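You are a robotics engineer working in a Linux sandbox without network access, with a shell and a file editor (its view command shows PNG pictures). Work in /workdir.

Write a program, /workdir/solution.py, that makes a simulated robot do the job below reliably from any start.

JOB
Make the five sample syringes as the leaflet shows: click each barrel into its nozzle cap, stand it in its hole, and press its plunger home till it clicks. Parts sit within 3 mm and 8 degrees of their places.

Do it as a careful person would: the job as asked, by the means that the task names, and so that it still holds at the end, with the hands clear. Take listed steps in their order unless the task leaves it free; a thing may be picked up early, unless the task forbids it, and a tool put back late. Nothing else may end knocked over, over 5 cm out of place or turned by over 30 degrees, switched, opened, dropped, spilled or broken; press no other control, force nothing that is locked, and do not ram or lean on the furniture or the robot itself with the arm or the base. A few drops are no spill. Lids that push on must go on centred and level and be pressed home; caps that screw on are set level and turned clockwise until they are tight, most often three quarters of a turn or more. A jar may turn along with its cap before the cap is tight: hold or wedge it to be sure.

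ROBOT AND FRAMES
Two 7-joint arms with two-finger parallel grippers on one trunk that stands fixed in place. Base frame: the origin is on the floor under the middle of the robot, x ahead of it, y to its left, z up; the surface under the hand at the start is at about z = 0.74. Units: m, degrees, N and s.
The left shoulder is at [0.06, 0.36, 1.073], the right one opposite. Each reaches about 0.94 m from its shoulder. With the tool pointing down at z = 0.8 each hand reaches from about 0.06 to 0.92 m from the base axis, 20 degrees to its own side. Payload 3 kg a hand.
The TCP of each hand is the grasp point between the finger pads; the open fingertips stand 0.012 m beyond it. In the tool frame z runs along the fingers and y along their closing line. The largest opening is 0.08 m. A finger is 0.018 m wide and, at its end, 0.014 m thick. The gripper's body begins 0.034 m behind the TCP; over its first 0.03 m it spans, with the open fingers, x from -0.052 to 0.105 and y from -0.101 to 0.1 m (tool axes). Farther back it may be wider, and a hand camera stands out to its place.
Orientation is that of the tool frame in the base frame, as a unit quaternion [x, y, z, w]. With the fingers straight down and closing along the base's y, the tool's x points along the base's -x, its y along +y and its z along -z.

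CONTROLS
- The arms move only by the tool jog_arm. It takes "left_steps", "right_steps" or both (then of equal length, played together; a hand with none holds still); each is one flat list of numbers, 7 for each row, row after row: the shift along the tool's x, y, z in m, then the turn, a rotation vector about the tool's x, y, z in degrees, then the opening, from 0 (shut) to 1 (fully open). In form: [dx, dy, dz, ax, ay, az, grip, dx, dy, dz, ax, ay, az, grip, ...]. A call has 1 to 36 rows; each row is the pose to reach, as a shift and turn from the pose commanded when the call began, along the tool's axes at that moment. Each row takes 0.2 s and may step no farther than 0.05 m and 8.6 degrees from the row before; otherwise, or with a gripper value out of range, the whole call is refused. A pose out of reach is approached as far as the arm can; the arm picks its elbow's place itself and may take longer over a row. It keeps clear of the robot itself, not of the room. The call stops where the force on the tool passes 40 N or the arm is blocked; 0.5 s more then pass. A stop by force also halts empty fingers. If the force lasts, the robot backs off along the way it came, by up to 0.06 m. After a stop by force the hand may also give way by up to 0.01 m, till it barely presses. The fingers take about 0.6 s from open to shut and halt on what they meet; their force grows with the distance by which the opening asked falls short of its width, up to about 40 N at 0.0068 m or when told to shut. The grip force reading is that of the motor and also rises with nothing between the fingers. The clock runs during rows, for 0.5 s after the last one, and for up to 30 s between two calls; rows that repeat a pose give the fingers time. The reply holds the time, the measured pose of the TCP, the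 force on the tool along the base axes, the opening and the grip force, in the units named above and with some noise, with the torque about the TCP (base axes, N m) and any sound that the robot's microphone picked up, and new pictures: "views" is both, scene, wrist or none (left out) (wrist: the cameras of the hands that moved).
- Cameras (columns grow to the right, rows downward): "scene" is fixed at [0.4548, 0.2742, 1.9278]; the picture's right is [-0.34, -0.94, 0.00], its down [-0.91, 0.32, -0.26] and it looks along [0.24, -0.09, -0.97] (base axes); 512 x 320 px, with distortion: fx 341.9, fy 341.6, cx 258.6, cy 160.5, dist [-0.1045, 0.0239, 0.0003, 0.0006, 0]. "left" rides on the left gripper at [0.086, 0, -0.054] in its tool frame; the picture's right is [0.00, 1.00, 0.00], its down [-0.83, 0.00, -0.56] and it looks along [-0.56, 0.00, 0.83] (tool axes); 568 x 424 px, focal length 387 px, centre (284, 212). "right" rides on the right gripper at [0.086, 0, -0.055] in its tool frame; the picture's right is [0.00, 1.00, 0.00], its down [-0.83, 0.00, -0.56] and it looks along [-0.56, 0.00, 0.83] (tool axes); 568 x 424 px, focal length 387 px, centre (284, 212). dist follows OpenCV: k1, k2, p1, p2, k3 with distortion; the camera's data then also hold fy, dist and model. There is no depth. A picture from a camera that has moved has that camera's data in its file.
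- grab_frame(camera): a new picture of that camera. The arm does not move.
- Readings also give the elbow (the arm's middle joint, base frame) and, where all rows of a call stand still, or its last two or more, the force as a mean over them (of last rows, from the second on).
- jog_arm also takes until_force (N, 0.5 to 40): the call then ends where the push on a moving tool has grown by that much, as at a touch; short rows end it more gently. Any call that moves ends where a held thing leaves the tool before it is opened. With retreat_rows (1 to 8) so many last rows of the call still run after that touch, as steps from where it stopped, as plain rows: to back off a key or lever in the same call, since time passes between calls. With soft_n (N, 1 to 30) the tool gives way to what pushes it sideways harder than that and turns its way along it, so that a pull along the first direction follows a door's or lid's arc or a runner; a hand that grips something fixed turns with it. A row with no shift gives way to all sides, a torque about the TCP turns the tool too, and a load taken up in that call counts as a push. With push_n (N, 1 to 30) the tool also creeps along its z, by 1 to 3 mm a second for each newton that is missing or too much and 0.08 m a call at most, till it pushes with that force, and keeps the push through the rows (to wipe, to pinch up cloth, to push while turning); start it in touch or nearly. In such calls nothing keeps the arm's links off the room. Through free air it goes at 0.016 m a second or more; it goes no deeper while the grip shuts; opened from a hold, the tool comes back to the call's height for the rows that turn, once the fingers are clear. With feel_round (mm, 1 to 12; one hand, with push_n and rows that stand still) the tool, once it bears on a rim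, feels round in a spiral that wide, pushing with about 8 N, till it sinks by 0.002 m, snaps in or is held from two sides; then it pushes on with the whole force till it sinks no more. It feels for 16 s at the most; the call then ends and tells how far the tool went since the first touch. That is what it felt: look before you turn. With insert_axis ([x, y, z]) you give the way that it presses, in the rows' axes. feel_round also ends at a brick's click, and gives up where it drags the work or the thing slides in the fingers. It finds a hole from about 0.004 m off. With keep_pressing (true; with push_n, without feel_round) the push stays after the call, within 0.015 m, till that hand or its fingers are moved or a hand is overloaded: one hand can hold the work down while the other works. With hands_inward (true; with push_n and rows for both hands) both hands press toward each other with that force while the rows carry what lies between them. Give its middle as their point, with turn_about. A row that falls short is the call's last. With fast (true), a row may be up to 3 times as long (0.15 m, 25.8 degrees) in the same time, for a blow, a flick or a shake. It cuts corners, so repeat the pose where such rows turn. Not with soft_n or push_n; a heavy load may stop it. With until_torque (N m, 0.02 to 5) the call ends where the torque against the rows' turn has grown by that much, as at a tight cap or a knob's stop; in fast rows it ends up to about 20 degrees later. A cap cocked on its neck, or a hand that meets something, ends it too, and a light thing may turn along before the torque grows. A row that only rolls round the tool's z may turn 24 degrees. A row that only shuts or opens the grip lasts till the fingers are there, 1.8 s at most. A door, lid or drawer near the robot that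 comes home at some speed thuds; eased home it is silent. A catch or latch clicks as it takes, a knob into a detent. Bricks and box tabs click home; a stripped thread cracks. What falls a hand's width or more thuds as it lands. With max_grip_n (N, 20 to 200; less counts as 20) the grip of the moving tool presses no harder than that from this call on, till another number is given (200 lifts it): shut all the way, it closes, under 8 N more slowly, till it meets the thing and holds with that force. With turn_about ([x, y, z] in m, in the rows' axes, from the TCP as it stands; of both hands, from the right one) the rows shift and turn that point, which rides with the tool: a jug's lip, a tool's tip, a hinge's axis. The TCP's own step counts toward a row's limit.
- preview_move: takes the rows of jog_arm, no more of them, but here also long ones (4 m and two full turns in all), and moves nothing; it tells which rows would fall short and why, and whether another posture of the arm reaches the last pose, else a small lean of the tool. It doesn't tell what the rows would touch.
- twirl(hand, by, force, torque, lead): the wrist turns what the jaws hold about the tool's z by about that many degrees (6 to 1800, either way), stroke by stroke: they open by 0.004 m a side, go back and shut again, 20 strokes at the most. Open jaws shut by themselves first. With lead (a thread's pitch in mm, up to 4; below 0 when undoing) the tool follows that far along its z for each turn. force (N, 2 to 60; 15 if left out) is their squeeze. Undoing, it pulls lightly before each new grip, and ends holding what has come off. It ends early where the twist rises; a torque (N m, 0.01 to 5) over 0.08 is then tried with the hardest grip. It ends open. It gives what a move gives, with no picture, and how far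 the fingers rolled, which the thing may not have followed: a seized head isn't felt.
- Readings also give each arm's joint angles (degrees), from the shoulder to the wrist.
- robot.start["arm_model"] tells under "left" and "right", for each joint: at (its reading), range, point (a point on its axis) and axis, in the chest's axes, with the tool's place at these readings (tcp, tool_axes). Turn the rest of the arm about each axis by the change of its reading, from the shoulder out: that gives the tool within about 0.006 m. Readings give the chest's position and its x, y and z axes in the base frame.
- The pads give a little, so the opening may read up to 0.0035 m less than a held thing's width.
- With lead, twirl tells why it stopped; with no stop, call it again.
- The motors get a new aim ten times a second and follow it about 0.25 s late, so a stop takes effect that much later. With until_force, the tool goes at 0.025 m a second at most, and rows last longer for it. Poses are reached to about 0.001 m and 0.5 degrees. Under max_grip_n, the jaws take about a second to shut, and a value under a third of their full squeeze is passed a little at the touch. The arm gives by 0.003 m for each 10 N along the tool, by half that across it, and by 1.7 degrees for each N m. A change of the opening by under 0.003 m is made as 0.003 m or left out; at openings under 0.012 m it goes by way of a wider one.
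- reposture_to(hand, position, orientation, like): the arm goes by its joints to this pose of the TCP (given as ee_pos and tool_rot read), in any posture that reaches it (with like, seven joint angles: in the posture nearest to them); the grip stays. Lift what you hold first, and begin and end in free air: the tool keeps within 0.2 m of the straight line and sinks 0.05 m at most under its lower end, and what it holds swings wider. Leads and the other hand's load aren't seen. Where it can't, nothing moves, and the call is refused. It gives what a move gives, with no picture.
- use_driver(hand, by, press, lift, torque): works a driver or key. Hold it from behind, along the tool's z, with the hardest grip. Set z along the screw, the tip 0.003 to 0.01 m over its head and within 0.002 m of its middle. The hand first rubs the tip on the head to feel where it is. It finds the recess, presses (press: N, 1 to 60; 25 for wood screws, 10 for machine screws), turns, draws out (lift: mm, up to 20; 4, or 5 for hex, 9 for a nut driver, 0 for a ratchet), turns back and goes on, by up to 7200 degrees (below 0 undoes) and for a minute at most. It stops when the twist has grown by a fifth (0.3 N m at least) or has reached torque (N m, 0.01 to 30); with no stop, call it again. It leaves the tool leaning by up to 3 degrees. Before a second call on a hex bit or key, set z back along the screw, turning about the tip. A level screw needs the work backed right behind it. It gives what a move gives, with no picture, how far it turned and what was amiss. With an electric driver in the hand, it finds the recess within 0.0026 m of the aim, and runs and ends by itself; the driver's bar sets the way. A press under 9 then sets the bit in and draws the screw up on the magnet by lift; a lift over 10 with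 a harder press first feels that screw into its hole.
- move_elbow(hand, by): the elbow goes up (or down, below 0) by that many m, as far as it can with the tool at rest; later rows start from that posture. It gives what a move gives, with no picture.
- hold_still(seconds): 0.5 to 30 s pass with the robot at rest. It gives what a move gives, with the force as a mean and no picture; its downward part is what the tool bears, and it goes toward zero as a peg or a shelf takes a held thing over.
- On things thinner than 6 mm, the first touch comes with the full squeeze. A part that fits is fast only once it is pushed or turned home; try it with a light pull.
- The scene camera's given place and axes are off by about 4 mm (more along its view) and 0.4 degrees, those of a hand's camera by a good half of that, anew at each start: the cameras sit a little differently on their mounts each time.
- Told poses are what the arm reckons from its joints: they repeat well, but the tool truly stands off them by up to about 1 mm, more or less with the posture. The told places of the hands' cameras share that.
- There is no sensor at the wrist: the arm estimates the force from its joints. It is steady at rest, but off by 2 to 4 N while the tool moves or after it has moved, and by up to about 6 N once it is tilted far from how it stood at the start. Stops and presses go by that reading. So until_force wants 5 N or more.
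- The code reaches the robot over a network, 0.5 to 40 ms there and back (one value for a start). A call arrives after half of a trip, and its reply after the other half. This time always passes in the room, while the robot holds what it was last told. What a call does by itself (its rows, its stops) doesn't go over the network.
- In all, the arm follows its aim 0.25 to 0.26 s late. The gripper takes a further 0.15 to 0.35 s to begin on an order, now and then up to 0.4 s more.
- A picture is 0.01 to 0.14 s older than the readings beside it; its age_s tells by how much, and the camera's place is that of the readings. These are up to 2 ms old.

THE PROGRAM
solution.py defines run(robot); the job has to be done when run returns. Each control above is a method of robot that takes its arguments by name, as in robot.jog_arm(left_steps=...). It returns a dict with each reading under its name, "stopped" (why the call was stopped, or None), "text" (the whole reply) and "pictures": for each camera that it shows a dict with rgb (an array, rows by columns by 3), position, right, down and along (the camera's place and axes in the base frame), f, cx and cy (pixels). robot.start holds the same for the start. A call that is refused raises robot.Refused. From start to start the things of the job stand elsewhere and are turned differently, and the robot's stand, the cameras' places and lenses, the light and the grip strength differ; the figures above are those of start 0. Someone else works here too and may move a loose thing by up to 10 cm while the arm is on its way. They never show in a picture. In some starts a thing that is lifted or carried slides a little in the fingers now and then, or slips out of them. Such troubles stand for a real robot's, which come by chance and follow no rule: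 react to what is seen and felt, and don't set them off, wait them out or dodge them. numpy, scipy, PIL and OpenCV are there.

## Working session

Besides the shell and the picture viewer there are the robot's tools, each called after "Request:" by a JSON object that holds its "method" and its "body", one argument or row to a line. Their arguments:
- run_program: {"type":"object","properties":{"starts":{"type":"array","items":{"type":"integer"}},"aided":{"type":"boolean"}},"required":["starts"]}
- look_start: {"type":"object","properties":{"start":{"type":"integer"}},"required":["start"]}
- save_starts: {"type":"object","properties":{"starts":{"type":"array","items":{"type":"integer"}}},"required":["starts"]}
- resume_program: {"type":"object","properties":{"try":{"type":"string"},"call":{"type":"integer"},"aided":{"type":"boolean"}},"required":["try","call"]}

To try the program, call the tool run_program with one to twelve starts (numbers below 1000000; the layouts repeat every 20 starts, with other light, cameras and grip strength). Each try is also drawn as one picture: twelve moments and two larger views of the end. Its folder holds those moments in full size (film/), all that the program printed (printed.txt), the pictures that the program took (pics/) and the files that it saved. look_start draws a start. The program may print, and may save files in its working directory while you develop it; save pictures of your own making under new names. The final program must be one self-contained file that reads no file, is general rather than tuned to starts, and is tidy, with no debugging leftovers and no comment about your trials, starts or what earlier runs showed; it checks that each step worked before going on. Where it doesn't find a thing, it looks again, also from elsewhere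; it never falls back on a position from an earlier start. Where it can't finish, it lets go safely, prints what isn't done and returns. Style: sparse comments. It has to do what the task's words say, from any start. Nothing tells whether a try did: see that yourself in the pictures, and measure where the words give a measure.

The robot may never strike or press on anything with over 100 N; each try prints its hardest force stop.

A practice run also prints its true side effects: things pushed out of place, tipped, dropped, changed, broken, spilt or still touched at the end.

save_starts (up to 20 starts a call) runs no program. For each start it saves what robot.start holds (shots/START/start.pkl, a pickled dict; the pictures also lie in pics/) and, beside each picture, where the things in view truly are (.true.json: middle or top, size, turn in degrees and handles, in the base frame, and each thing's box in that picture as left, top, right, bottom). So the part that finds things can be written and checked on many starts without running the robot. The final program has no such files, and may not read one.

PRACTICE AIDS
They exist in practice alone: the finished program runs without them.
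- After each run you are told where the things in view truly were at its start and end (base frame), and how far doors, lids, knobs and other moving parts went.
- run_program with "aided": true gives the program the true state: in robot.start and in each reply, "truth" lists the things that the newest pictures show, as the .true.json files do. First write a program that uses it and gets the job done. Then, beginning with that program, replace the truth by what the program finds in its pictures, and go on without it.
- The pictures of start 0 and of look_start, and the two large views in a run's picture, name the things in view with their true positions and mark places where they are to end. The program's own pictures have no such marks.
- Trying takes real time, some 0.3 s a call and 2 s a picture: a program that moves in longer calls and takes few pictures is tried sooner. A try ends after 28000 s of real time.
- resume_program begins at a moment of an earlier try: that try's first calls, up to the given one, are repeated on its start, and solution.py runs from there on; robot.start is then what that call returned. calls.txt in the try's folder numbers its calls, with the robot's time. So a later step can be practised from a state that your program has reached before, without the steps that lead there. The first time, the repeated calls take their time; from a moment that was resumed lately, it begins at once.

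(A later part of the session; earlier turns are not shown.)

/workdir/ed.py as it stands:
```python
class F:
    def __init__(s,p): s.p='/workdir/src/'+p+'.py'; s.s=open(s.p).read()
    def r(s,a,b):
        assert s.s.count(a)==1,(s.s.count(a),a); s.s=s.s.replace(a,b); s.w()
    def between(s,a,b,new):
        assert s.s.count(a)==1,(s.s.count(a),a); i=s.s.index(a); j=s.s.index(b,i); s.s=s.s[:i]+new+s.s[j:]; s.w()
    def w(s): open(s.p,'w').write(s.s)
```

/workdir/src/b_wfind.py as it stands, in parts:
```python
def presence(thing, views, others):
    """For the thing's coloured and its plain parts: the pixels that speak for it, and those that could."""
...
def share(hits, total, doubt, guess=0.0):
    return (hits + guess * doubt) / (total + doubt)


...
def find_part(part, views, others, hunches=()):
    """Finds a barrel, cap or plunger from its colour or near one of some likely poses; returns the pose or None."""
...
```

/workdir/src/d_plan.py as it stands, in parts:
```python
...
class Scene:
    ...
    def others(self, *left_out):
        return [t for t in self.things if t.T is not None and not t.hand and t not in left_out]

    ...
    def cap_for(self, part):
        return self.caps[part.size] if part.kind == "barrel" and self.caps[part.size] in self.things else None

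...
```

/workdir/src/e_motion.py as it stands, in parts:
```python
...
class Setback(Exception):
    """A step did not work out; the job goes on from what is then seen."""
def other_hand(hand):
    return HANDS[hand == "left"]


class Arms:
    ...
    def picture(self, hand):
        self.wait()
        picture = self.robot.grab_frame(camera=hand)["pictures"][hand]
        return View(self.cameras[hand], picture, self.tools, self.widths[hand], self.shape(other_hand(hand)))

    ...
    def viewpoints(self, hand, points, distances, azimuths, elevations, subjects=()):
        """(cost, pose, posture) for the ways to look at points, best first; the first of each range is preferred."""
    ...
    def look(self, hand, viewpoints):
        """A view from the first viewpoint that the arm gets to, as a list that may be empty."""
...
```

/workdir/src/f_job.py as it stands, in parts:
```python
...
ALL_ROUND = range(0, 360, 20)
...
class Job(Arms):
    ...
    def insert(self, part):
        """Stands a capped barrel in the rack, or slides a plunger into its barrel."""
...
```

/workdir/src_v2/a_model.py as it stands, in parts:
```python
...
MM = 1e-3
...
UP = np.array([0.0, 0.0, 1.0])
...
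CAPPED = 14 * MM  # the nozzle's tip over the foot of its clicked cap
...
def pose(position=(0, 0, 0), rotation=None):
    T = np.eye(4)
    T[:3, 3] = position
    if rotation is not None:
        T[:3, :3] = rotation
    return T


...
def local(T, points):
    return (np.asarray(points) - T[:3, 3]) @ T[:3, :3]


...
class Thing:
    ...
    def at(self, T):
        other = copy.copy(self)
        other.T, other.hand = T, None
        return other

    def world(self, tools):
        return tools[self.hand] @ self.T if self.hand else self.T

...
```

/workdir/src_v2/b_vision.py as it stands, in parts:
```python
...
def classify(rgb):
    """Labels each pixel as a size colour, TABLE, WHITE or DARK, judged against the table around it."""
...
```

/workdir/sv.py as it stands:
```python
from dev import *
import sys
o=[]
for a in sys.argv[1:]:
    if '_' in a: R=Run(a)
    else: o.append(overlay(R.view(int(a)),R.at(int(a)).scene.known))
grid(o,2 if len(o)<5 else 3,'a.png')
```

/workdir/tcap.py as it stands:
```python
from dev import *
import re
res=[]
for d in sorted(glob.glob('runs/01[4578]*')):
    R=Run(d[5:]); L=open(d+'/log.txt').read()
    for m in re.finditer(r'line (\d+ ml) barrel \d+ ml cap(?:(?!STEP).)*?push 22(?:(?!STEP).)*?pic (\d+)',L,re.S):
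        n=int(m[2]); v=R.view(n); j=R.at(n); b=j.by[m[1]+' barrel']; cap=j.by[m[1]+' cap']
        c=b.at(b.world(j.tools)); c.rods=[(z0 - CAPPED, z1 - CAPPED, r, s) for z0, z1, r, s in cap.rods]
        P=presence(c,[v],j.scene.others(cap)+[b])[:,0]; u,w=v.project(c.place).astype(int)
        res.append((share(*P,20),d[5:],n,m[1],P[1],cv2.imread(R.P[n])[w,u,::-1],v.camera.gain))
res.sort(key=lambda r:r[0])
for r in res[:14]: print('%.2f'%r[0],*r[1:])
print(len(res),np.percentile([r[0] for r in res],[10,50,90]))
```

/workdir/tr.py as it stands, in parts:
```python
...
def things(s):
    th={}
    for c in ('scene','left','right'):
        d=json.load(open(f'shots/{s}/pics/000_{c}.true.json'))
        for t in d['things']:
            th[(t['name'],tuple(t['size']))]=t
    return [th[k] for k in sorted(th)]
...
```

```bash
cd /workdir && export OMP_NUM_THREADS=1 && cat > x1.py <<'E'
from ed import F
v=F('b_vision')
v.r('''        self.rgb = np.minimum(picture["rgb"] * camera.gain, 255).astype(np.float32)
''','''        balanced = (picture["rgb"] * camera.gain).astype(np.float32)
        self.rgb = np.minimum(balanced, 255)
''')
v.r('''classify(self.rgb)''','''classify(np.where(balanced.min(-1, keepdims=True) > 200, self.rgb, balanced))''')
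j=F('f_job')
j.between('''        capped = barrel.at(barrel.world(self.tools))''','''    def insert(self''','''        worn, watcher, views = cap.at(barrel.world(self.tools) @ pose(-CAPPED * UP)), other_hand(hand), []
        for elevations in ((25, 40), (10,)):
            views += self.look(watcher, self.viewpoints(watcher, [worn.place], (0.25, 0.32, 0.4, 0.5), ALL_ROUND, elevations, [barrel]))
            if share(*presence(worn, views, [barrel, *scene.others(cap)])[:, 0], 20, clicked) > (0.3 if clicked else 0.6):
                scene.join(barrel, cap)
                self.fumbles = 0
                return
        raise Setback(f"the {cap} did not stay on the nozzle")

''')
j.r('''                thing.T = find_part(thing, views, scene.others(), seats)
''','''                thing.T = find_part(thing, views, scene.others(), seats)
        for barrel in scene.barrels:
            cap = scene.cap_for(barrel)
            if cap and {barrel, cap} <= set(scene.others()) and np.linalg.norm(local(barrel.T, cap.place) - cap.middle + CAPPED * UP) < 5 * MM:
                scene.join(barrel, cap)
''')
j.r('''        hand, place = part.hand, self.destination
''','''        hand, place = part.hand, self.destination if self.fumbles < 2 else None
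''')
j.r('''6, 4 * MM) > 6 * MM:''','''6, 4 * MM) > 6 * MM and self.fumbles < 5:''')
p=F('d_plan')
p.r('''    def goal(self, part):''','''    def join(self, barrel, cap):
        barrel.rods = [(z0 - CAPPED, z1 - CAPPED, r, s) for z0, z1, r, s in cap.rods] + barrel.rods
        self.things.remove(cap)

    def goal(self, part):''')
E
python x1.py; python tcap.py; awk '/^STEP 22 /,/^STEP 26 /' runs/018_start216/log.txt | cut -c1-150;  python sv.py 018_start216 91 92 93 95 018_start218 34 113
```

```text
0.63 014_start8 67 60 ml 462.0 [221 170 167] [1.05 1.03 1.  ]
0.70 018_start202 62 30 ml 444.0 [ 41 110  71] [1.1  1.07 1.  ]
0.72 018_start219 76 10 ml 417.0 [ 51 115 249] [1.3  1.16 1.  ]
0.73 015_start16 99 30 ml 341.0 [29 90 51] [1.02 1.04 1.  ]
0.74 014_start10 46 10 ml 420.0 [ 32  70 148] [1.11 1.04 1.  ]
0.75 018_start202 42 20 ml 438.0 [235 196  56] [1.1  1.07 1.  ]
0.75 018_start202 79 10 ml 397.0 [ 37  72 159] [1.1  1.07 1.  ]
0.76 018_start216 47 10 ml 399.0 [18 44 98] [1.13 1.08 1.  ]
0.76 017_start115 67 5 ml 350.0 [163  48  52] [1.18 1.1  1.  ]
0.76 018_start205 63 20 ml 430.0 [213 188  53] [1.23 1.13 1.  ]
0.76 017_start100 24 10 ml 400.0 [ 33  70 152] [1.14 1.09 1.  ]
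0.77 015_start3 113 10 ml 400.0 [ 38  79 169] [1.09 1.09 1.  ]
0.77 017_start113 44 60 ml 466.0 [153  74  31] [1.04 1.02 1.  ]
0.77 018_start216 83 30 ml 347.0 [32 88 51] [1.03 1.02 1.  ]
167 [0.78 0.88 0.94]
STEP 22 call 500 clock 781.4 cpu 122 held None
  plan 1.0 20 ml cap left 106 [0.66 0.12 0.75] [0.61 0.58]
      c501 rep r [ 419.9 -420.5 1099.3] F [0.0, 0.7, 1.2] w 0.08   
      c502 rep l [644.6 100.7 906.9] F [0.1, -1.1, -2.0] w 0.08   
      pic 89 left
      c505 rep l [624.7 198.  852.8] F [0.2, 0.9, -1.4] w 0.08   
      pic 90 left
      c508 rep l [659.9 122.  843.4] F [-0.7, 0.7, -0.6] w 0.08   
      pic 91 left
      c511 jog l [659.8 122.  843.3] F [-0.7, 0.6, -1.4] w 0.0266   
      c512 jog l [658.6 122.2 803.3] F [0.5, 0.8, -0.4] w 0.0266 8  
      c513 jog l [658.4 121.1 763.8] F [-0.9, 0.2, -1.7] w 0.0266 8  
      c514 jog l [658.7 121.2 756. ] F [-0.5, -0.3, -0.2] w 0.0266 8  
      c515 jog l [658.8 121.8 756.1] F [0.4, -0.6, -2.0] w 0.0134   
      c516 jog l [658.6 122.2 770.7] F [0.1, 0.7, -3.0] w 0.0134   
      c517 jog l [659.  122.  834.2] F [0.3, -0.5, -2.3] w 0.0134   
STEP 23 call 517 clock 820.4 cpu 135 held 20 ml cap
      c518 rep l [614.1 599.1 838. ] F [0.4, -0.7, -2.0] w 0.0134   
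      c519 rep l [614.5 599.3 798.2] F [1.0, -0.1, -1.4] w 0.0134   
      c520 jog l [614.  599.1 763.6] F [0.4, 1.4, -0.9] w 0.0134 6  
      c521 jog l [614.1 599.5 756.2] F [-1.4, -0.1, 0.8] w 0.0134 6  stopped in row 5 (left hand): the force on the tool changed by as much as was ask
      c523 jog l [614.  599.5 756.2] F [-1.3, -0.3, -0.6] w 0.0374   
      c524 jog l [614.4 599.2 771.5] F [0.6, 0.2, -1.6] w 0.0374   
      c525 jog l [614.  599.1 796.2] F [-0.8, 0.0, -2.1] w 0.0374   
      c526 jog l [614.  599.1 796.1] F [-0.7, 0.0, -2.1] w 0.0794   
      c527 rep l [600.7 618.4 907.4] F [-0.5, -0.5, -1.0] w 0.0794   
      pic 92 left
      c530 rep l [571.5 530.1 853.2] F [-1.0, 0.2, -1.5] w 0.0794   
      pic 93 left
  SETBACK the 20 ml cap is the other way round
STEP 24 call 532 clock 842.8 cpu 136 held None
  plan 0.8 20 ml cap left -62 [0.62 0.6  0.75] [0.61 0.6 ]
      c533 rep l [604.4 619.5 907.2] F [-0.5, 0.4, -1.9] w 0.0794   
      pic 94 left
      c536 rep l [590.7 519.9 852.5] F [0.2, 1.2, -1.7] w 0.0794   
      pic 95 left
      c539 rep l [617.5 591.1 813.9] F [-0.3, -0.4, 0.6] w 0.0794   
      pic 96 left
      c542 jog l [617.3 591.2 814.1] F [-0.6, -0.3, 0.6] w 0.033   
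      c543 jog l [617.5 590.5 774. ] F [0.4, -1.2, -0.8] w 0.033 8  
      c544 jog l [617.2 591.2 765.5] F [-0.4, -0.7, -2.1] w 0.033 8  
      c545 jog l [616.8 591.  757.2] F [0.8, -0.3, -0.9] w 0.033 8  
      c546 jog l [617.1 590.4 757.4] F [0.4, -0.1, -0.3] w 0.0134   
      c547 jog l [617.  590.6 772.3] F [-0.2, -0.9, -2.0] w 0.0134   
      c548 jog l [616.6 590.4 812.3] F [-0.5, -0.9, -1.0] w 0.0134   
STEP 25 call 548 clock 870.5 cpu 143 held 20 ml cap
      c549 rep l [612.  597.4 846.2] F [-0.1, 0.2, -1.5] w 0.0134   
      c550 rep l [609.2 600.7 842.8] F [-0.4, -0.3, -2.3] w 0.0134   
      c551 rep l [609.9 600.7 802.3] F [-0.1, -0.2, -2.4] w 0.0134   
      c552 jog l [609.8 600.2 768.1] F [0.1, 0.2, -1.2] w 0.0134 6  
      c553 jog l [609.4 600.8 762.3] F [0.7, -0.2, 1.8] w 0.0134 6  
      c554 jog l [609.4 600.9 762.5] F [1.2, 0.3, -2.1] w 0.0374   
      c555 jog l [608.9 600.8 775.2] F [0.3, -0.3, -1.5] w 0.0374   
      c556 jog l [608.8 600.5 807.4] F [1.9, -0.1, -3.1] w 0.0374   
      c557 jog l [608.9 600.7 807.4] F [-0.8, 0.9, -2.7] w 0.0797   
      c558 rep l [591.9 557.8 909.5] F [0.1, -0.6, 0.0] w 0.0797   
      pic 97 left
STEP 26 call 560 clock 889.3 cpu 144 held None
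```

View /workdir/view/a.png

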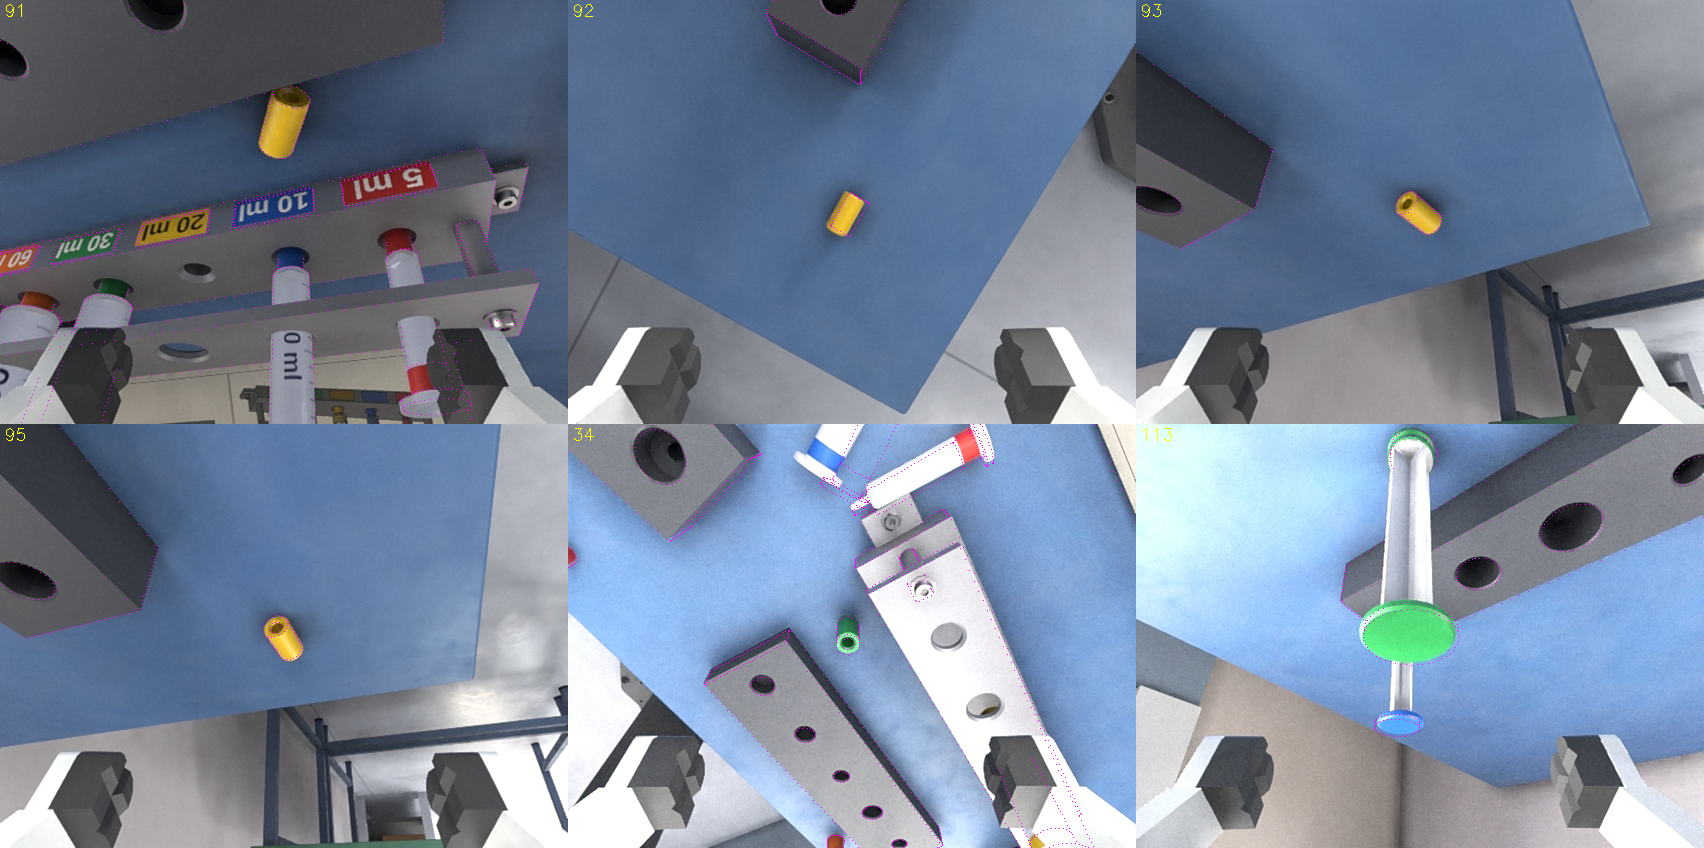

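```bash
cd /workdir && python mk.py && wc -l src/*.py solution.py && cat mk.py && cat src/f_job.py
```

```text
   237 src/a_model.py
   267 src/b_vision.py
   258 src/b_wfind.py
   127 src/c_arm.py
   473 src/d_plan.py
   270 src/e_motion.py
   457 src/f_job.py
  2162 solution.py
  4251 total
"""mk.py [final] | [stop=N] [from=RUNDIR:STEP] [extra.py]"""
import sys,glob,pickle,base64
def meta(d):
    f=open(d+'/meta.pkl','rb'); o=[]
    try:
        while 1: o.append(pickle.load(f))
    except Exception: return o
if __name__=='__main__':
    s=''.join(open(f).read() for f in sorted(glob.glob('/workdir/src/*.py')))
    if 'final' not in sys.argv:
        s+=open('/workdir/dbg.py').read()
        for a in sys.argv[1:]:
            if a.startswith('stop='): s+='\nSTOP=%s\n'%a[5:]
            elif a.startswith('from='):
                d,k=a[5:].split(':'); d=glob.glob('/workdir/runs/'+d)[0]; st=[x for t,x in meta(d) if t=='step' and x['k']==int(k)][0]
                s+='\nSTATE=%r\n'%base64.b64encode(pickle.dumps(st)).decode(); print(d,'call',st['call'])
            else: s+=open(a).read()
    else:
        s=s.replace('\n    def note(self, *args):\n        pass\n','')
        s=''.join(l for l in s.splitlines(True) if 'self.note(' not in l and '.q = ' not in l)
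    compile(s,'s','exec'); open('/workdir/solution.py','w').write(s)


# A row of a sweep over the table: its x from the rack's, and the azimuth and elevation of its views.
OVERHEAD = ((-0.12, 0, 80), (0.06, 205, 88))
OBLIQUE = ((-0.07, 0, 52), (-0.04, 70, 60), (-0.04, -70, 60))
ALL_ROUND = range(0, 360, 20)
SLIDES = (0, 4, -4, 9, -9, 15, -15)
IN_HAND = np.array([3 * MM, 0.4 * MM, 3 * MM, 0.006, 0.06, 0.006])
MAX_STEPS = 160
MAX_SETBACKS = 12


class Job(Arms):
    def __init__(self, robot):
        super().__init__(robot)
        self.grip = self.destination = self.current = self.attempt = None
        self.setbacks = np.zeros(5)
        self.fumbles = 0
        self.inserted = set()

    # Finding things

    def sweep(self, rows, columns):
        rack = self.scene.rack.T
        middle = np.array([0.75, 0]) if rack is None else rack[:2, 3]
        views = []
        for hand in HANDS:
            own = [y for y in columns if (y > middle[1] / 2) == (hand == "left")]
            if own:
                self.park(other_hand(hand))
            for k, (ahead, azimuth, elevation) in enumerate(rows):
                for y in own[::-1] if k % 2 else own:
                    views += self.look(hand, self.viewpoints(hand, [[middle[0] + ahead, y, TABLE_Z]], (0.4, 0.45, 0.5),
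                                                             azimuth + np.array([0, 20, -25, 45]), elevation + np.array([0, 12])))
        return views

    def survey(self):
        """Finds the rack, looks over the table around it and calibrates the cameras on what is fixed in shape."""
        scene, inner, views = self.scene, spaced(-0.24, 0.24, 0.17), []
        for rows in (OVERHEAD, OBLIQUE):
            if scene.rack.T is None:
                views += self.sweep(rows, inner)
                scene.rack.T = find_fixture(scene.rack, views, [])
        if scene.rack.T is None:
            raise Setback("the rack was not found")
        right, left = scene.rack.T[1, 3] + TABLE_SPAN[:, 1] + [0.09, -0.09]
        views += self.sweep(OVERHEAD, [*spaced(right, inner[0], 0.17)[:-1], *spaced(inner[-1], left, 0.17)[1:]])
        self.locate([t for t in scene.missing if t.boxes], views)
        for _ in range(2):
            fit({t: [3 * MM, 3 * MM, 0, 0, 0, 0.02] for t in scene.known if t.holes}, views, scene.known, (6, 3, 2),
                mounts=[2 * MM] * 3 + [0.005] * 3, drift=0.3 * MM)
        self.locate(scene.missing, views)
        self.search([(OBLIQUE, spaced(right, left, 0.23))], views)

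    def locate(self, things, views):
        scene = self.scene
        for thing in things:
            if thing.boxes:
                thing.T = find_fixture(thing, views, scene.others())
            else:
                seats = [shifted(scene.goal(thing)[0], rise * MM * UP) for rise in (0, 16)] if thing in self.inserted else []
                thing.T = find_part(thing, views, scene.others(), seats)
        for barrel in scene.barrels:
            cap = scene.cap_for(barrel)
            if cap and {barrel, cap} <= set(scene.others()) and np.linalg.norm(local(barrel.T, cap.place) - cap.middle + CAPPED * UP) < 5 * MM:
                scene.join(barrel, cap)

    def search(self, sweeps, views=()):
        """Sweeps till nothing is missing; gives up on what is still not found after the last sweep."""
        scene, views = self.scene, list(views)
        for rows, columns in sweeps:
            if scene.missing:
                fresh = self.sweep(rows, columns)
                views += fresh
                self.drop_absent(fresh)
                self.locate(scene.missing, views)
        for thing in scene.missing:
            print(f"The {thing} was not found.")
            scene.things.remove(thing)
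            if thing.rods:
                self.setbacks[thing.size] = MAX_SETBACKS
        scene.unexplored = []

    def find_missing(self):
        right, left = self.scene.rack.T[1, 3] + TABLE_SPAN[:, 1] + [0.09, -0.09]
        near = sorted({np.clip(0.08 * round(zone.place[1] / 0.08) + side, right, left) for zone in self.scene.unexplored for side in (-0.08, 0.08)})
        self.search([(OVERHEAD, near), (OBLIQUE, near), (OVERHEAD, spaced(right, left, 0.17)), (OBLIQUE, spaced(right, left, 0.23))])

    def drop_absent(self, views, also=()):
        """Forgets the poses of the movable things that the views do not show where they were; returns those things."""
        scene, gone = self.scene, []
        for thing in scene.others(scene.rack):
            near = [v for v in views if thing.distance(v.eye) < 0.47 or thing in also]
            if thing.rods and ((scene.fitted(thing) and thing not in also) or likeness(thing, near, scene.known) > 0.3):
                continue
            trial, others = thing.at(thing.T), [t for t in scene.known if t is not thing]
            met = fit({trial: freedom(thing)}, near, others, (5, 2), drift=0.5 * MM)[trial]
            if share(*met, 4 if thing.rods else 15, 1) < (0.5 if thing.rods else 0.25):
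                gone.append(thing)
        for thing in gone:
            scene.lose(thing)
        return gone

    def review(self, views, part):
        """Corrects the poses of a part and the things around it, and makes sure that nothing in view has moved."""
        scene = self.scene
        part.T = find_nearby(part, views, scene.others(part))
        near = [t for t in scene.others() if t.distance(part.place) < 0.08 and t.kind != "leaflet"]
        fit({t: freedom(t) for t in near}, views, scene.known, (7, 4, 2))
        part.T = settle(part)
        gone = self.drop_absent(views)
        if gone:
            raise Setback(f"the {gone[0]} is not where it was")

    def inspect(self, thing, hand):
        self.park(other_hand(hand))
        points = apply(thing.T, UP * np.linspace(thing.foot, thing.top, 7)[:, None])
        elevations = (60, 75, 45) if thing.T[2, 2] > 0.9 else (85, 72, 58)
        views = self.look(hand, self.viewpoints(hand, points, (0.25, 0.31, 0.38), ALL_ROUND, elevations, [thing]))
        self.review(views, thing)
        if thing.kind == "cap":
            self.check_bore(thing, hand, views)
        return views

    def check_bore(self, cap, hand, views):
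        """Makes sure which end of a cap is the open one."""
        if abs(cap.T[2, 2]) < 0.5:
            along = np.degrees(np.arctan2(cap.T[1, 2], cap.T[0, 2])) + np.array([0, 180, 20, 200, -20, 160, 35, -35])
            views = self.look(hand, self.viewpoints(hand, [cap.place], (0.22, 0.28, 0.35), along, (35, 45, 55), [cap]))
        if bore_votes(cap, views, self.scene.others(cap)) < -0.2:
            cap.T = settle(cap.at(cap.T @ END_FOR_END))
            raise Setback(f"the {cap} is the other way round")

    def fit_hold(self, part, views, tilts, slides):
        """Fits the held part's pose from several swings and slides in the fingers; tells if one of them matched."""
        others, results = self.scene.others(), []
        centred = pose(part.T[:3, 3] * [1, 0, 1] - 4 * MM * UP, frame(part.T[:3, 2] * [1, 0, 1]))
        for tilt, slide in itertools.product(tilts, slides):
            trial = part.at(pose(4 * MM * UP, about([0, 1, 0], tilt)) @ centred @ pose(slide * MM * UP))
            trial.hand = part.hand
            if not results or likeness(trial, views, others, 400) > 0.25:
                met = fit({trial: IN_HAND}, views, others, (10, 5, 2), drift=[1 * MM * (v.hand != part.hand) for v in views])[trial]
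                results.append((share(*met, 8) * (0.6 + 0.4 * likeness(trial, views, others, 400)) + 0.1 * (not results), trial.T))
        quality, T = max(results, key=lambda r: r[0])
        self.note('hold', part, T, quality)
        if quality > 0.33:
            part.T = T
        return quality > 0.33

    def check_hold(self, part):
        """Finds how the part sits in the fingers; tells if it has slid or swung there."""
        if self.grip.endwise or part.kind == "cap":
            return False
        hand, watcher, before = part.hand, other_hand(part.hand), part.T
        views = [self.picture(hand)]
        if not self.fit_hold(part, views, [0], [0]):
            grasp, side = self.tools[hand][:3, 3], self.tools[hand][:3, 1]
            options = self.viewpoints(watcher, grasp - UP * np.linspace(0.01, 0.06, 6)[:, None], (0.3, 0.38, 0.46, 0.55), ALL_ROUND, (25, 12, 40), [part])
            views += self.look(watcher, sorted(options, key=lambda o: o[0] - 4 * abs((o[1] @ CAMERA)[:3, 2] @ side)))
            if not self.fit_hold(part, views, sorted(range(-112, 113, 7), key=abs), (0, -7, 7)):
                self.fumbles += 1
                if self.fumbles < 3:
                    raise Setback(f"the {part} is not seen in the fingers")
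        return np.linalg.norm(part.T[:3, 3] - before[:3, 3]) > 0.012

    # Handling parts

    def take(self, part, pick):
        hand, grip, cap = pick.hand, pick.grip, self.scene.cap_for(part)
        if cap and self.destination is None:
            self.inspect(cap, hand)
        views = self.inspect(part, hand)
        for final in (False, True):
            pick = self.planner.stances(hand, part, [(part.T, grip)])[0]
            if not pick:
                raise Setback(f"there is no room to grip the {part}")
            self.attempt = pick.T
            self.hover(pick)
            if not final:
                self.review(views + [self.picture(hand)], part)
        self.open_to(hand, min(self.widest(pick.T, pick.opening, part, 3), pick.opening + 0.012))
        bottom, force = (shifted(pick.T, -1.5 * MM * UP), 5) if grip.pinch else (pick.T, 8)
        left = self.lower(hand, bottom, force, 3 * MM)
        if grip.pinch and grip.skew and left < 0.01:
            self.open_to(hand, 5 * MM)
            left = self.lower(hand, bottom, force, 3 * MM)
        if left < 3 * MM:
            self.open_to(hand, 0)
        if not max(grip.width - 5 * MM, 1 * MM) < self.widths[hand] < grip.width + 3 * MM:
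            self.release(part, pick, part.T)
            raise Setback(f"the fingers did not close on the {part}")
        part.T, part.hand, self.grip, self.fumbles = grip.T, hand, grip, 0
        self.rise(hand)

    def held_grip(self, part):
        return Grip(part.T, self.grip.width, rest=part.T @ np.linalg.inv(self.grip.T) @ self.grip.rest)

    def release(self, part, stance, T):
        """Opens as wide as there is room, so that no flange or disc stays hooked on a finger, and lifts the hand."""
        hand = stance.hand
        part.T, part.hand = T, None
        self.open_to(hand, min(self.widest(self.tools[hand], stance.opening, part), stance.opening + 0.016 * (not stance.grip.pinch)))
        self.rise(hand)
        self.open_to(hand, self.widest(self.tools[hand], self.openings[hand], None, 3))

    def put_down(self, part):
        """Sets the held part at its destination or, failing that, on any free spot."""
        hand, place = part.hand, self.destination if self.fumbles < 2 else None
        self.check_hold(part)
        grip = self.held_grip(part)
        put = None if place is None else self.planner.put_stances(hand, part, [(place, grip)])[0]
        tipped = [grip.tipping(48 if grip.angle > -15 else -68)] * (-68 < grip.angle < 48 and not grip.endwise)
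        for upright, tried in [(True, grip)] * (part.kind != "barrel") + [(False, g) for g in [grip] + tipped]:
            if not put:
                place = self.planner.relocation(part, [Stance(hand, tried, self.tools[hand], 0, 0, 0, False)], upright)[2]
                put = None if place is None else self.planner.put_stances(hand, part, [(place, tried)])[0]
        if not put:
            raise Setback(f"there is no room to put the {part} down")
        self.attempt = put.T
        self.hover(put)
        if self.check_hold(part):
            raise Setback(f"the {part} has shifted in the fingers")
        if self.lower(hand, shifted(put.T, -0.5 * MM * UP), 6, 4 * MM) > 6 * MM and self.fumbles < 5:
            raise Setback(f"the {part} met something on its way down")
        self.release(part, put, place)
        self.inspect(part, hand)

    def watch(self, part, target, mouth, own):
        """Views by the free hand that, with the holding hand's own, show the part's foot over the mouth from two sides."""
        def side(eye):
            return unit(np.cross(UP, eye - mouth))[:2] / np.linalg.norm(eye - mouth)

        def blur(*eyes):
            sides = np.array([side(eye) for eye in eyes])
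            return 4 / np.sqrt(np.linalg.eigvalsh(sides.T @ sides)[0] + 0.05)

        watcher = other_hand(part.hand)
        points = mouth + UP * np.linspace(-0.02 * (target.kind != "rack") + 0.002, 0.035, 8)[:, None]
        options = self.viewpoints(watcher, points, (0.2, 0.25, 0.31, 0.38, 0.46), range(0, 360, 15), (22, 12, 34, 46), [part, target])[:150]
        eyes = [(T @ CAMERA)[:3, 3] for _, T, _ in options]
        choices = [(options[a][0] + options[b][0] + 1 + blur(eyes[a], eyes[b]), a, b) for a, b in itertools.combinations(range(len(options)), 2) if a < 25]
        if own.shows(own.project(mouth - 0.008 * UP), 10):
            choices += [(2 * options[a][0] + blur(eyes[a], own.eye), a) for a in range(len(options))]
        views = []
        for k in min(choices, default=[0])[1:]:
            views += self.look(watcher, sorted(options, key=lambda o: 0.02 * o[0] + np.linalg.norm(o[1] - options[k][1])))
        return views

    def upright(self, part, origin):
        """The tool pose nearest the present one that holds the part upright with its origin at that point."""
        R = swing(part.world(self.tools)[:3, 2], UP) @ self.tools[part.hand][:3, :3]
        return pose(origin - R @ part.T[:3, 3], R)

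    def line_up(self, part, stance, target, mouth):
        """Brings the held part's foot upright just over the mouth, a point in the target's frame."""
        def over(gap):
            return self.upright(part, apply(target.T, mouth) + (gap - part.foot) * UP)

        hand, scene = part.hand, self.scene
        self.attempt = stance.T
        self.hover(stance)
        if self.check_hold(part):
            raise Setback(f"the {part} has shifted in the fingers")
        loose = {"cap": [2 * MM, 2 * MM, 1 * MM, 0, 0, 0], "rack": [1 * MM] * 3 + [0, 0, 0.003], "barrel": [1 * MM] * 3 + [0.012, 0.012, 0]}
        for _ in range(3):
            if self.lower(hand, over(0.01)) > 4 * MM:
                raise Setback(f"the {part} met something above the {target}")
            own = self.picture(hand)
            views = [own] + self.watch(part, target, apply(target.T, mouth), own)
            before = over(0)
            if not self.fit_hold(part, views, [0], SLIDES):
                raise Setback(f"the {part} is not seen over the {target}")
            fit({part: IN_HAND, target: loose[target.kind]}, views, scene.known, (7, 4, 2, 2), drift=[1 * MM * (v.hand != hand) for v in views])
            self.note('line', part, target, {}, views, before, over(0))
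            if target in self.drop_absent(views, [target]):
                raise Setback(f"the {target} is not where it was")
            if np.linalg.norm((over(0) - before)[:3, 3]) < 4 * MM:
                break
        for tolerance in (0.45, 0.5, 0.6, 0.7, 0.8):
            self.jog(hand, over(5.5 * MM), step=0.004)
            self.jog(hand, over(1.8 * MM), step=0.002, hold=1)
            if np.linalg.norm(part.world(self.tools)[:2, 3] - apply(target.T, mouth)[:2]) < tolerance * MM:
                break
        self.note('aligned', part, target, mouth)

    def ease_in(self, hand, T):
        """Lowers a held part into a hole, trying a little to each side where it catches; returns the height that is left."""
        left = self.lower(hand, T, 11, 3 * MM)
        for azimuth in (180, 270, 90, 0):
            if left > 3 * MM:
                aside = shifted(T, 1.2 * MM * heading(azimuth))
                self.jog(hand, shifted(aside, (left + 3 * MM) * UP), step=0.002)
                left = self.lower(hand, aside, 11, 3 * MM)
        return left

    def push(self, hand, depth, force):
        """Pushes straight down till that force is met, by about `depth` at most; tells if something clicked."""
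        reply = self.nudge(hand, -(depth + force * 0.9 * MM) * UP, step=0.0015, until_force=force)
        heard = [reply.get("heard"), self.wait().get("heard")]
        self.note('push', reply, 0, force)
        clicked = any(word in str(sound) for sound in heard for word in ("snap", "click"))
        if not (clicked or reply["stopped"]):
            raise Setback("the push met no resistance")
        return clicked

    def click(self, barrel, cap):
        hand, scene = barrel.hand, self.scene
        stance = None if cap.T is None else self.planner.click_stances(hand, barrel, cap, [(cap.T, self.held_grip(barrel))])[0]
        if not stance:
            return self.put_down(barrel)
        self.line_up(barrel, stance, cap, CAP_L * UP)
        if self.lower(hand, self.level(hand, cap.T[2, 3] + CAP_L - 3.5 * MM - barrel.world(self.tools)[2, 3]), 6) > 2.2 * MM:
            raise Setback(f"the nozzle of the {barrel} met the rim of its cap")
        clicked = self.push(hand, 0.01, 22) or self.push(hand, 0.005, 32)
        self.rise(hand)
        worn, watcher, views = cap.at(barrel.world(self.tools) @ pose(-CAPPED * UP)), other_hand(hand), []
        for elevations in ((25, 40), (10,)):
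            views += self.look(watcher, self.viewpoints(watcher, [worn.place], (0.25, 0.32, 0.4, 0.5), ALL_ROUND, elevations, [barrel]))
            if share(*presence(worn, views, [barrel, *scene.others(cap)])[:, 0], 20, clicked) > (0.3 if clicked else 0.6):
                scene.join(barrel, cap)
                self.fumbles = 0
                return
        raise Setback(f"the {cap} did not stay on the nozzle")

    def insert(self, part):
        """Stands a capped barrel in the rack, or slides a plunger into its barrel."""
        hand, scene = part.hand, self.scene
        goal, slack = scene.goal(part)
        stance = self.planner.stances(hand, part, [(goal, self.held_grip(part))], slack)[0]
        target = scene.rack if part.kind == "barrel" else scene.barrels[part.size]
        if not stance or (part.kind == "plunger" and not scene.fitted(target)):
            return self.put_down(part)
        early = (stance.T @ part.T)[2, 3] - goal[2, 3]
        self.line_up(part, stance, target, [0, (2 - part.size) * PITCH, RACK_H] if part.kind == "barrel" else BARREL_L[part.size] * UP)
        goal = scene.goal(part)[0]
        left = self.ease_in(hand, self.level(hand, goal[2, 3] + early - part.world(self.tools)[2, 3]))
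        self.note('inserted', part, left, early)
        if left > 3 * MM and left + early > scene.leeway(part):
            raise Setback(f"the {part} did not go into the {target}")
        self.inserted.add(part)
        self.release(part, stance, goal if part.kind == "barrel" else shifted(goal, max(left + early, 0) * UP))
        if part.kind == "barrel":
            self.check_standing([part], other_hand(hand))

    def press(self, plunger):
        stances = self.planner.press_stances(plunger)
        if not stances:
            raise Setback(f"there is no room to press the {plunger}")
        stance = min(stances, key=lambda s: s.cost + np.linalg.norm(self.tools[s.hand][:3, 3] - s.T[:3, 3]) * 3)
        hand, self.attempt = stance.hand, stance.T
        self.hover(stance)
        self.open_to(hand, 0)
        if self.widths[hand] > 2 * MM:
            self.open_to(hand, WIDE)
            raise Setback("the fingers are not empty")
        if self.lower(hand, shifted(stance.T, 3 * MM * UP), 11) > 3 * MM:
            raise Setback(f"the {plunger} does not slide down")
        clicked = self.push(hand, 0.004, 22) or self.push(hand, 0.002, 32)
        home = abs(self.tools[hand][2, 3] - stance.T[2, 3]) < 2.5 * MM
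        self.note('pressed', plunger, clicked, self.tools[hand][2, 3] - stance.T[2, 3])
        plunger.T = self.scene.goal(plunger)[0]
        self.rise(hand)
        if not (clicked or home):
            self.scene.lose(plunger)
            raise Setback(f"the {plunger} did not click home")
        self.scene.pressed.add(plunger)

    def check_standing(self, parts, hand):
        """Makes sure by sight that the parts stand in the rack at their right heights."""
        scene = self.scene
        points = [apply(p.T, (p.top - drop) * UP) for p in parts for drop in (0, 0.01, 0.02)]
        distances, azimuths = 0.2 + 0.015 * len(parts) + np.array([0.03, 0.1, 0.18]), (0, -20, 20, -40, 40) if len(parts) > 1 else ALL_ROUND
        views = self.look(hand, self.viewpoints(hand, points, distances, azimuths, (25, 38, 50), parts))
        fit({p: [1 * MM, 1 * MM, 2 * MM, 0, 0, 0] for p in parts}, views, scene.known, (6, 3, 2), drift=0.5 * MM)
        self.note('standing', parts, dict.fromkeys(parts, ''))
        if self.drop_absent(views, parts) or not all(scene.fitted(p) for p in parts):
            raise Setback("something is not where it should be")

    # The order of the work

    def start_on(self, parts):
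        """Takes up one of the parts, or something that has to be moved for it."""
        choice = self.planner.choose(parts, self.current)
        if not choice:
            self.current = parts[0]
            self.inspect(parts[0], "left" if parts[0].place[1] > 0 else "right")
            self.setbacks[parts[0].size] += 4
            raise Setback(f"there is no way to take the {parts[0]}")
        self.current, thing, pick, self.destination = choice
        self.setbacks[self.current.size] += 0.5 * (self.destination is not None)
        self.note('plan', (pick.cost, *choice[1:]))
        self.take(thing, pick)

    def step(self):
        """Does the next thing that is due; returns True when there is none."""
        scene, held = self.scene, self.scene.held
        barrels, plungers = ([p for p in parts if self.setbacks[p.size] < MAX_SETBACKS] for parts in (scene.barrels, scene.plungers))
        if held and (self.destination is not None or self.fumbles >= 3):
            self.put_down(held)
        elif held:
            self.click(held, scene.cap_for(held)) if scene.cap_for(held) else self.insert(held)
        elif scene.missing:
            self.find_missing()
        elif not all(map(scene.fitted, barrels)):
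            self.start_on([b for b in barrels if not scene.fitted(b)])
        elif any(scene.fitted(p) and p not in scene.pressed for p in plungers):
            self.current = next(p for p in plungers if scene.fitted(p) and p not in scene.pressed)
            self.press(self.current)
        elif not all(map(scene.fitted, plungers)):
            self.start_on([p for p in plungers if not scene.fitted(p)])
        else:
            if barrels:
                self.park("right")
                self.check_standing(barrels + plungers, "left")
            return True
        return False

    def work(self):
        self.survey()
        for _ in range(MAX_STEPS):
            self.attempt = None
            try:
                if self.step():
                    return
            except (Setback, self.robot.Refused) as setback:
                print(f"Trying again: {setback}.")
                self.fumbles += 1
                if self.current:
                    self.setbacks[self.current.size] += 1
                if self.attempt is not None:
                    self.planner.failures.append(self.attempt)

    def finish(self):
        scene = self.scene
        for hand in HANDS:
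            try:
                if scene.held and scene.held.hand == hand:
                    self.lower(hand, shifted(self.tools[hand], (TABLE_Z - self.tools[hand][2, 3]) * UP), 6)
                    scene.held.T, scene.held.hand = scene.held.world(self.tools), None
                    self.open_to(hand, self.widths[hand] + 0.02)
                self.park(hand)
            except (Setback, self.robot.Refused) as setback:
                print(f"The {hand} arm stays where it is: {setback}.")
        unfinished = [SIZES[b.size] for b, p in zip(scene.barrels, scene.plungers) if not (scene.fitted(b) and scene.fitted(p) and p in scene.pressed)]
        print(f"Not done: the {', '.join(unfinished)} syringe." if unfinished else "All five syringes are made.")

    def note(self, *args):
        pass


def run(robot):
    job = Job(robot)
    try:
        job.work()
    except (Setback, robot.Refused) as setback:
        print(f"Giving up: {setback}.")
    job.finish()
```

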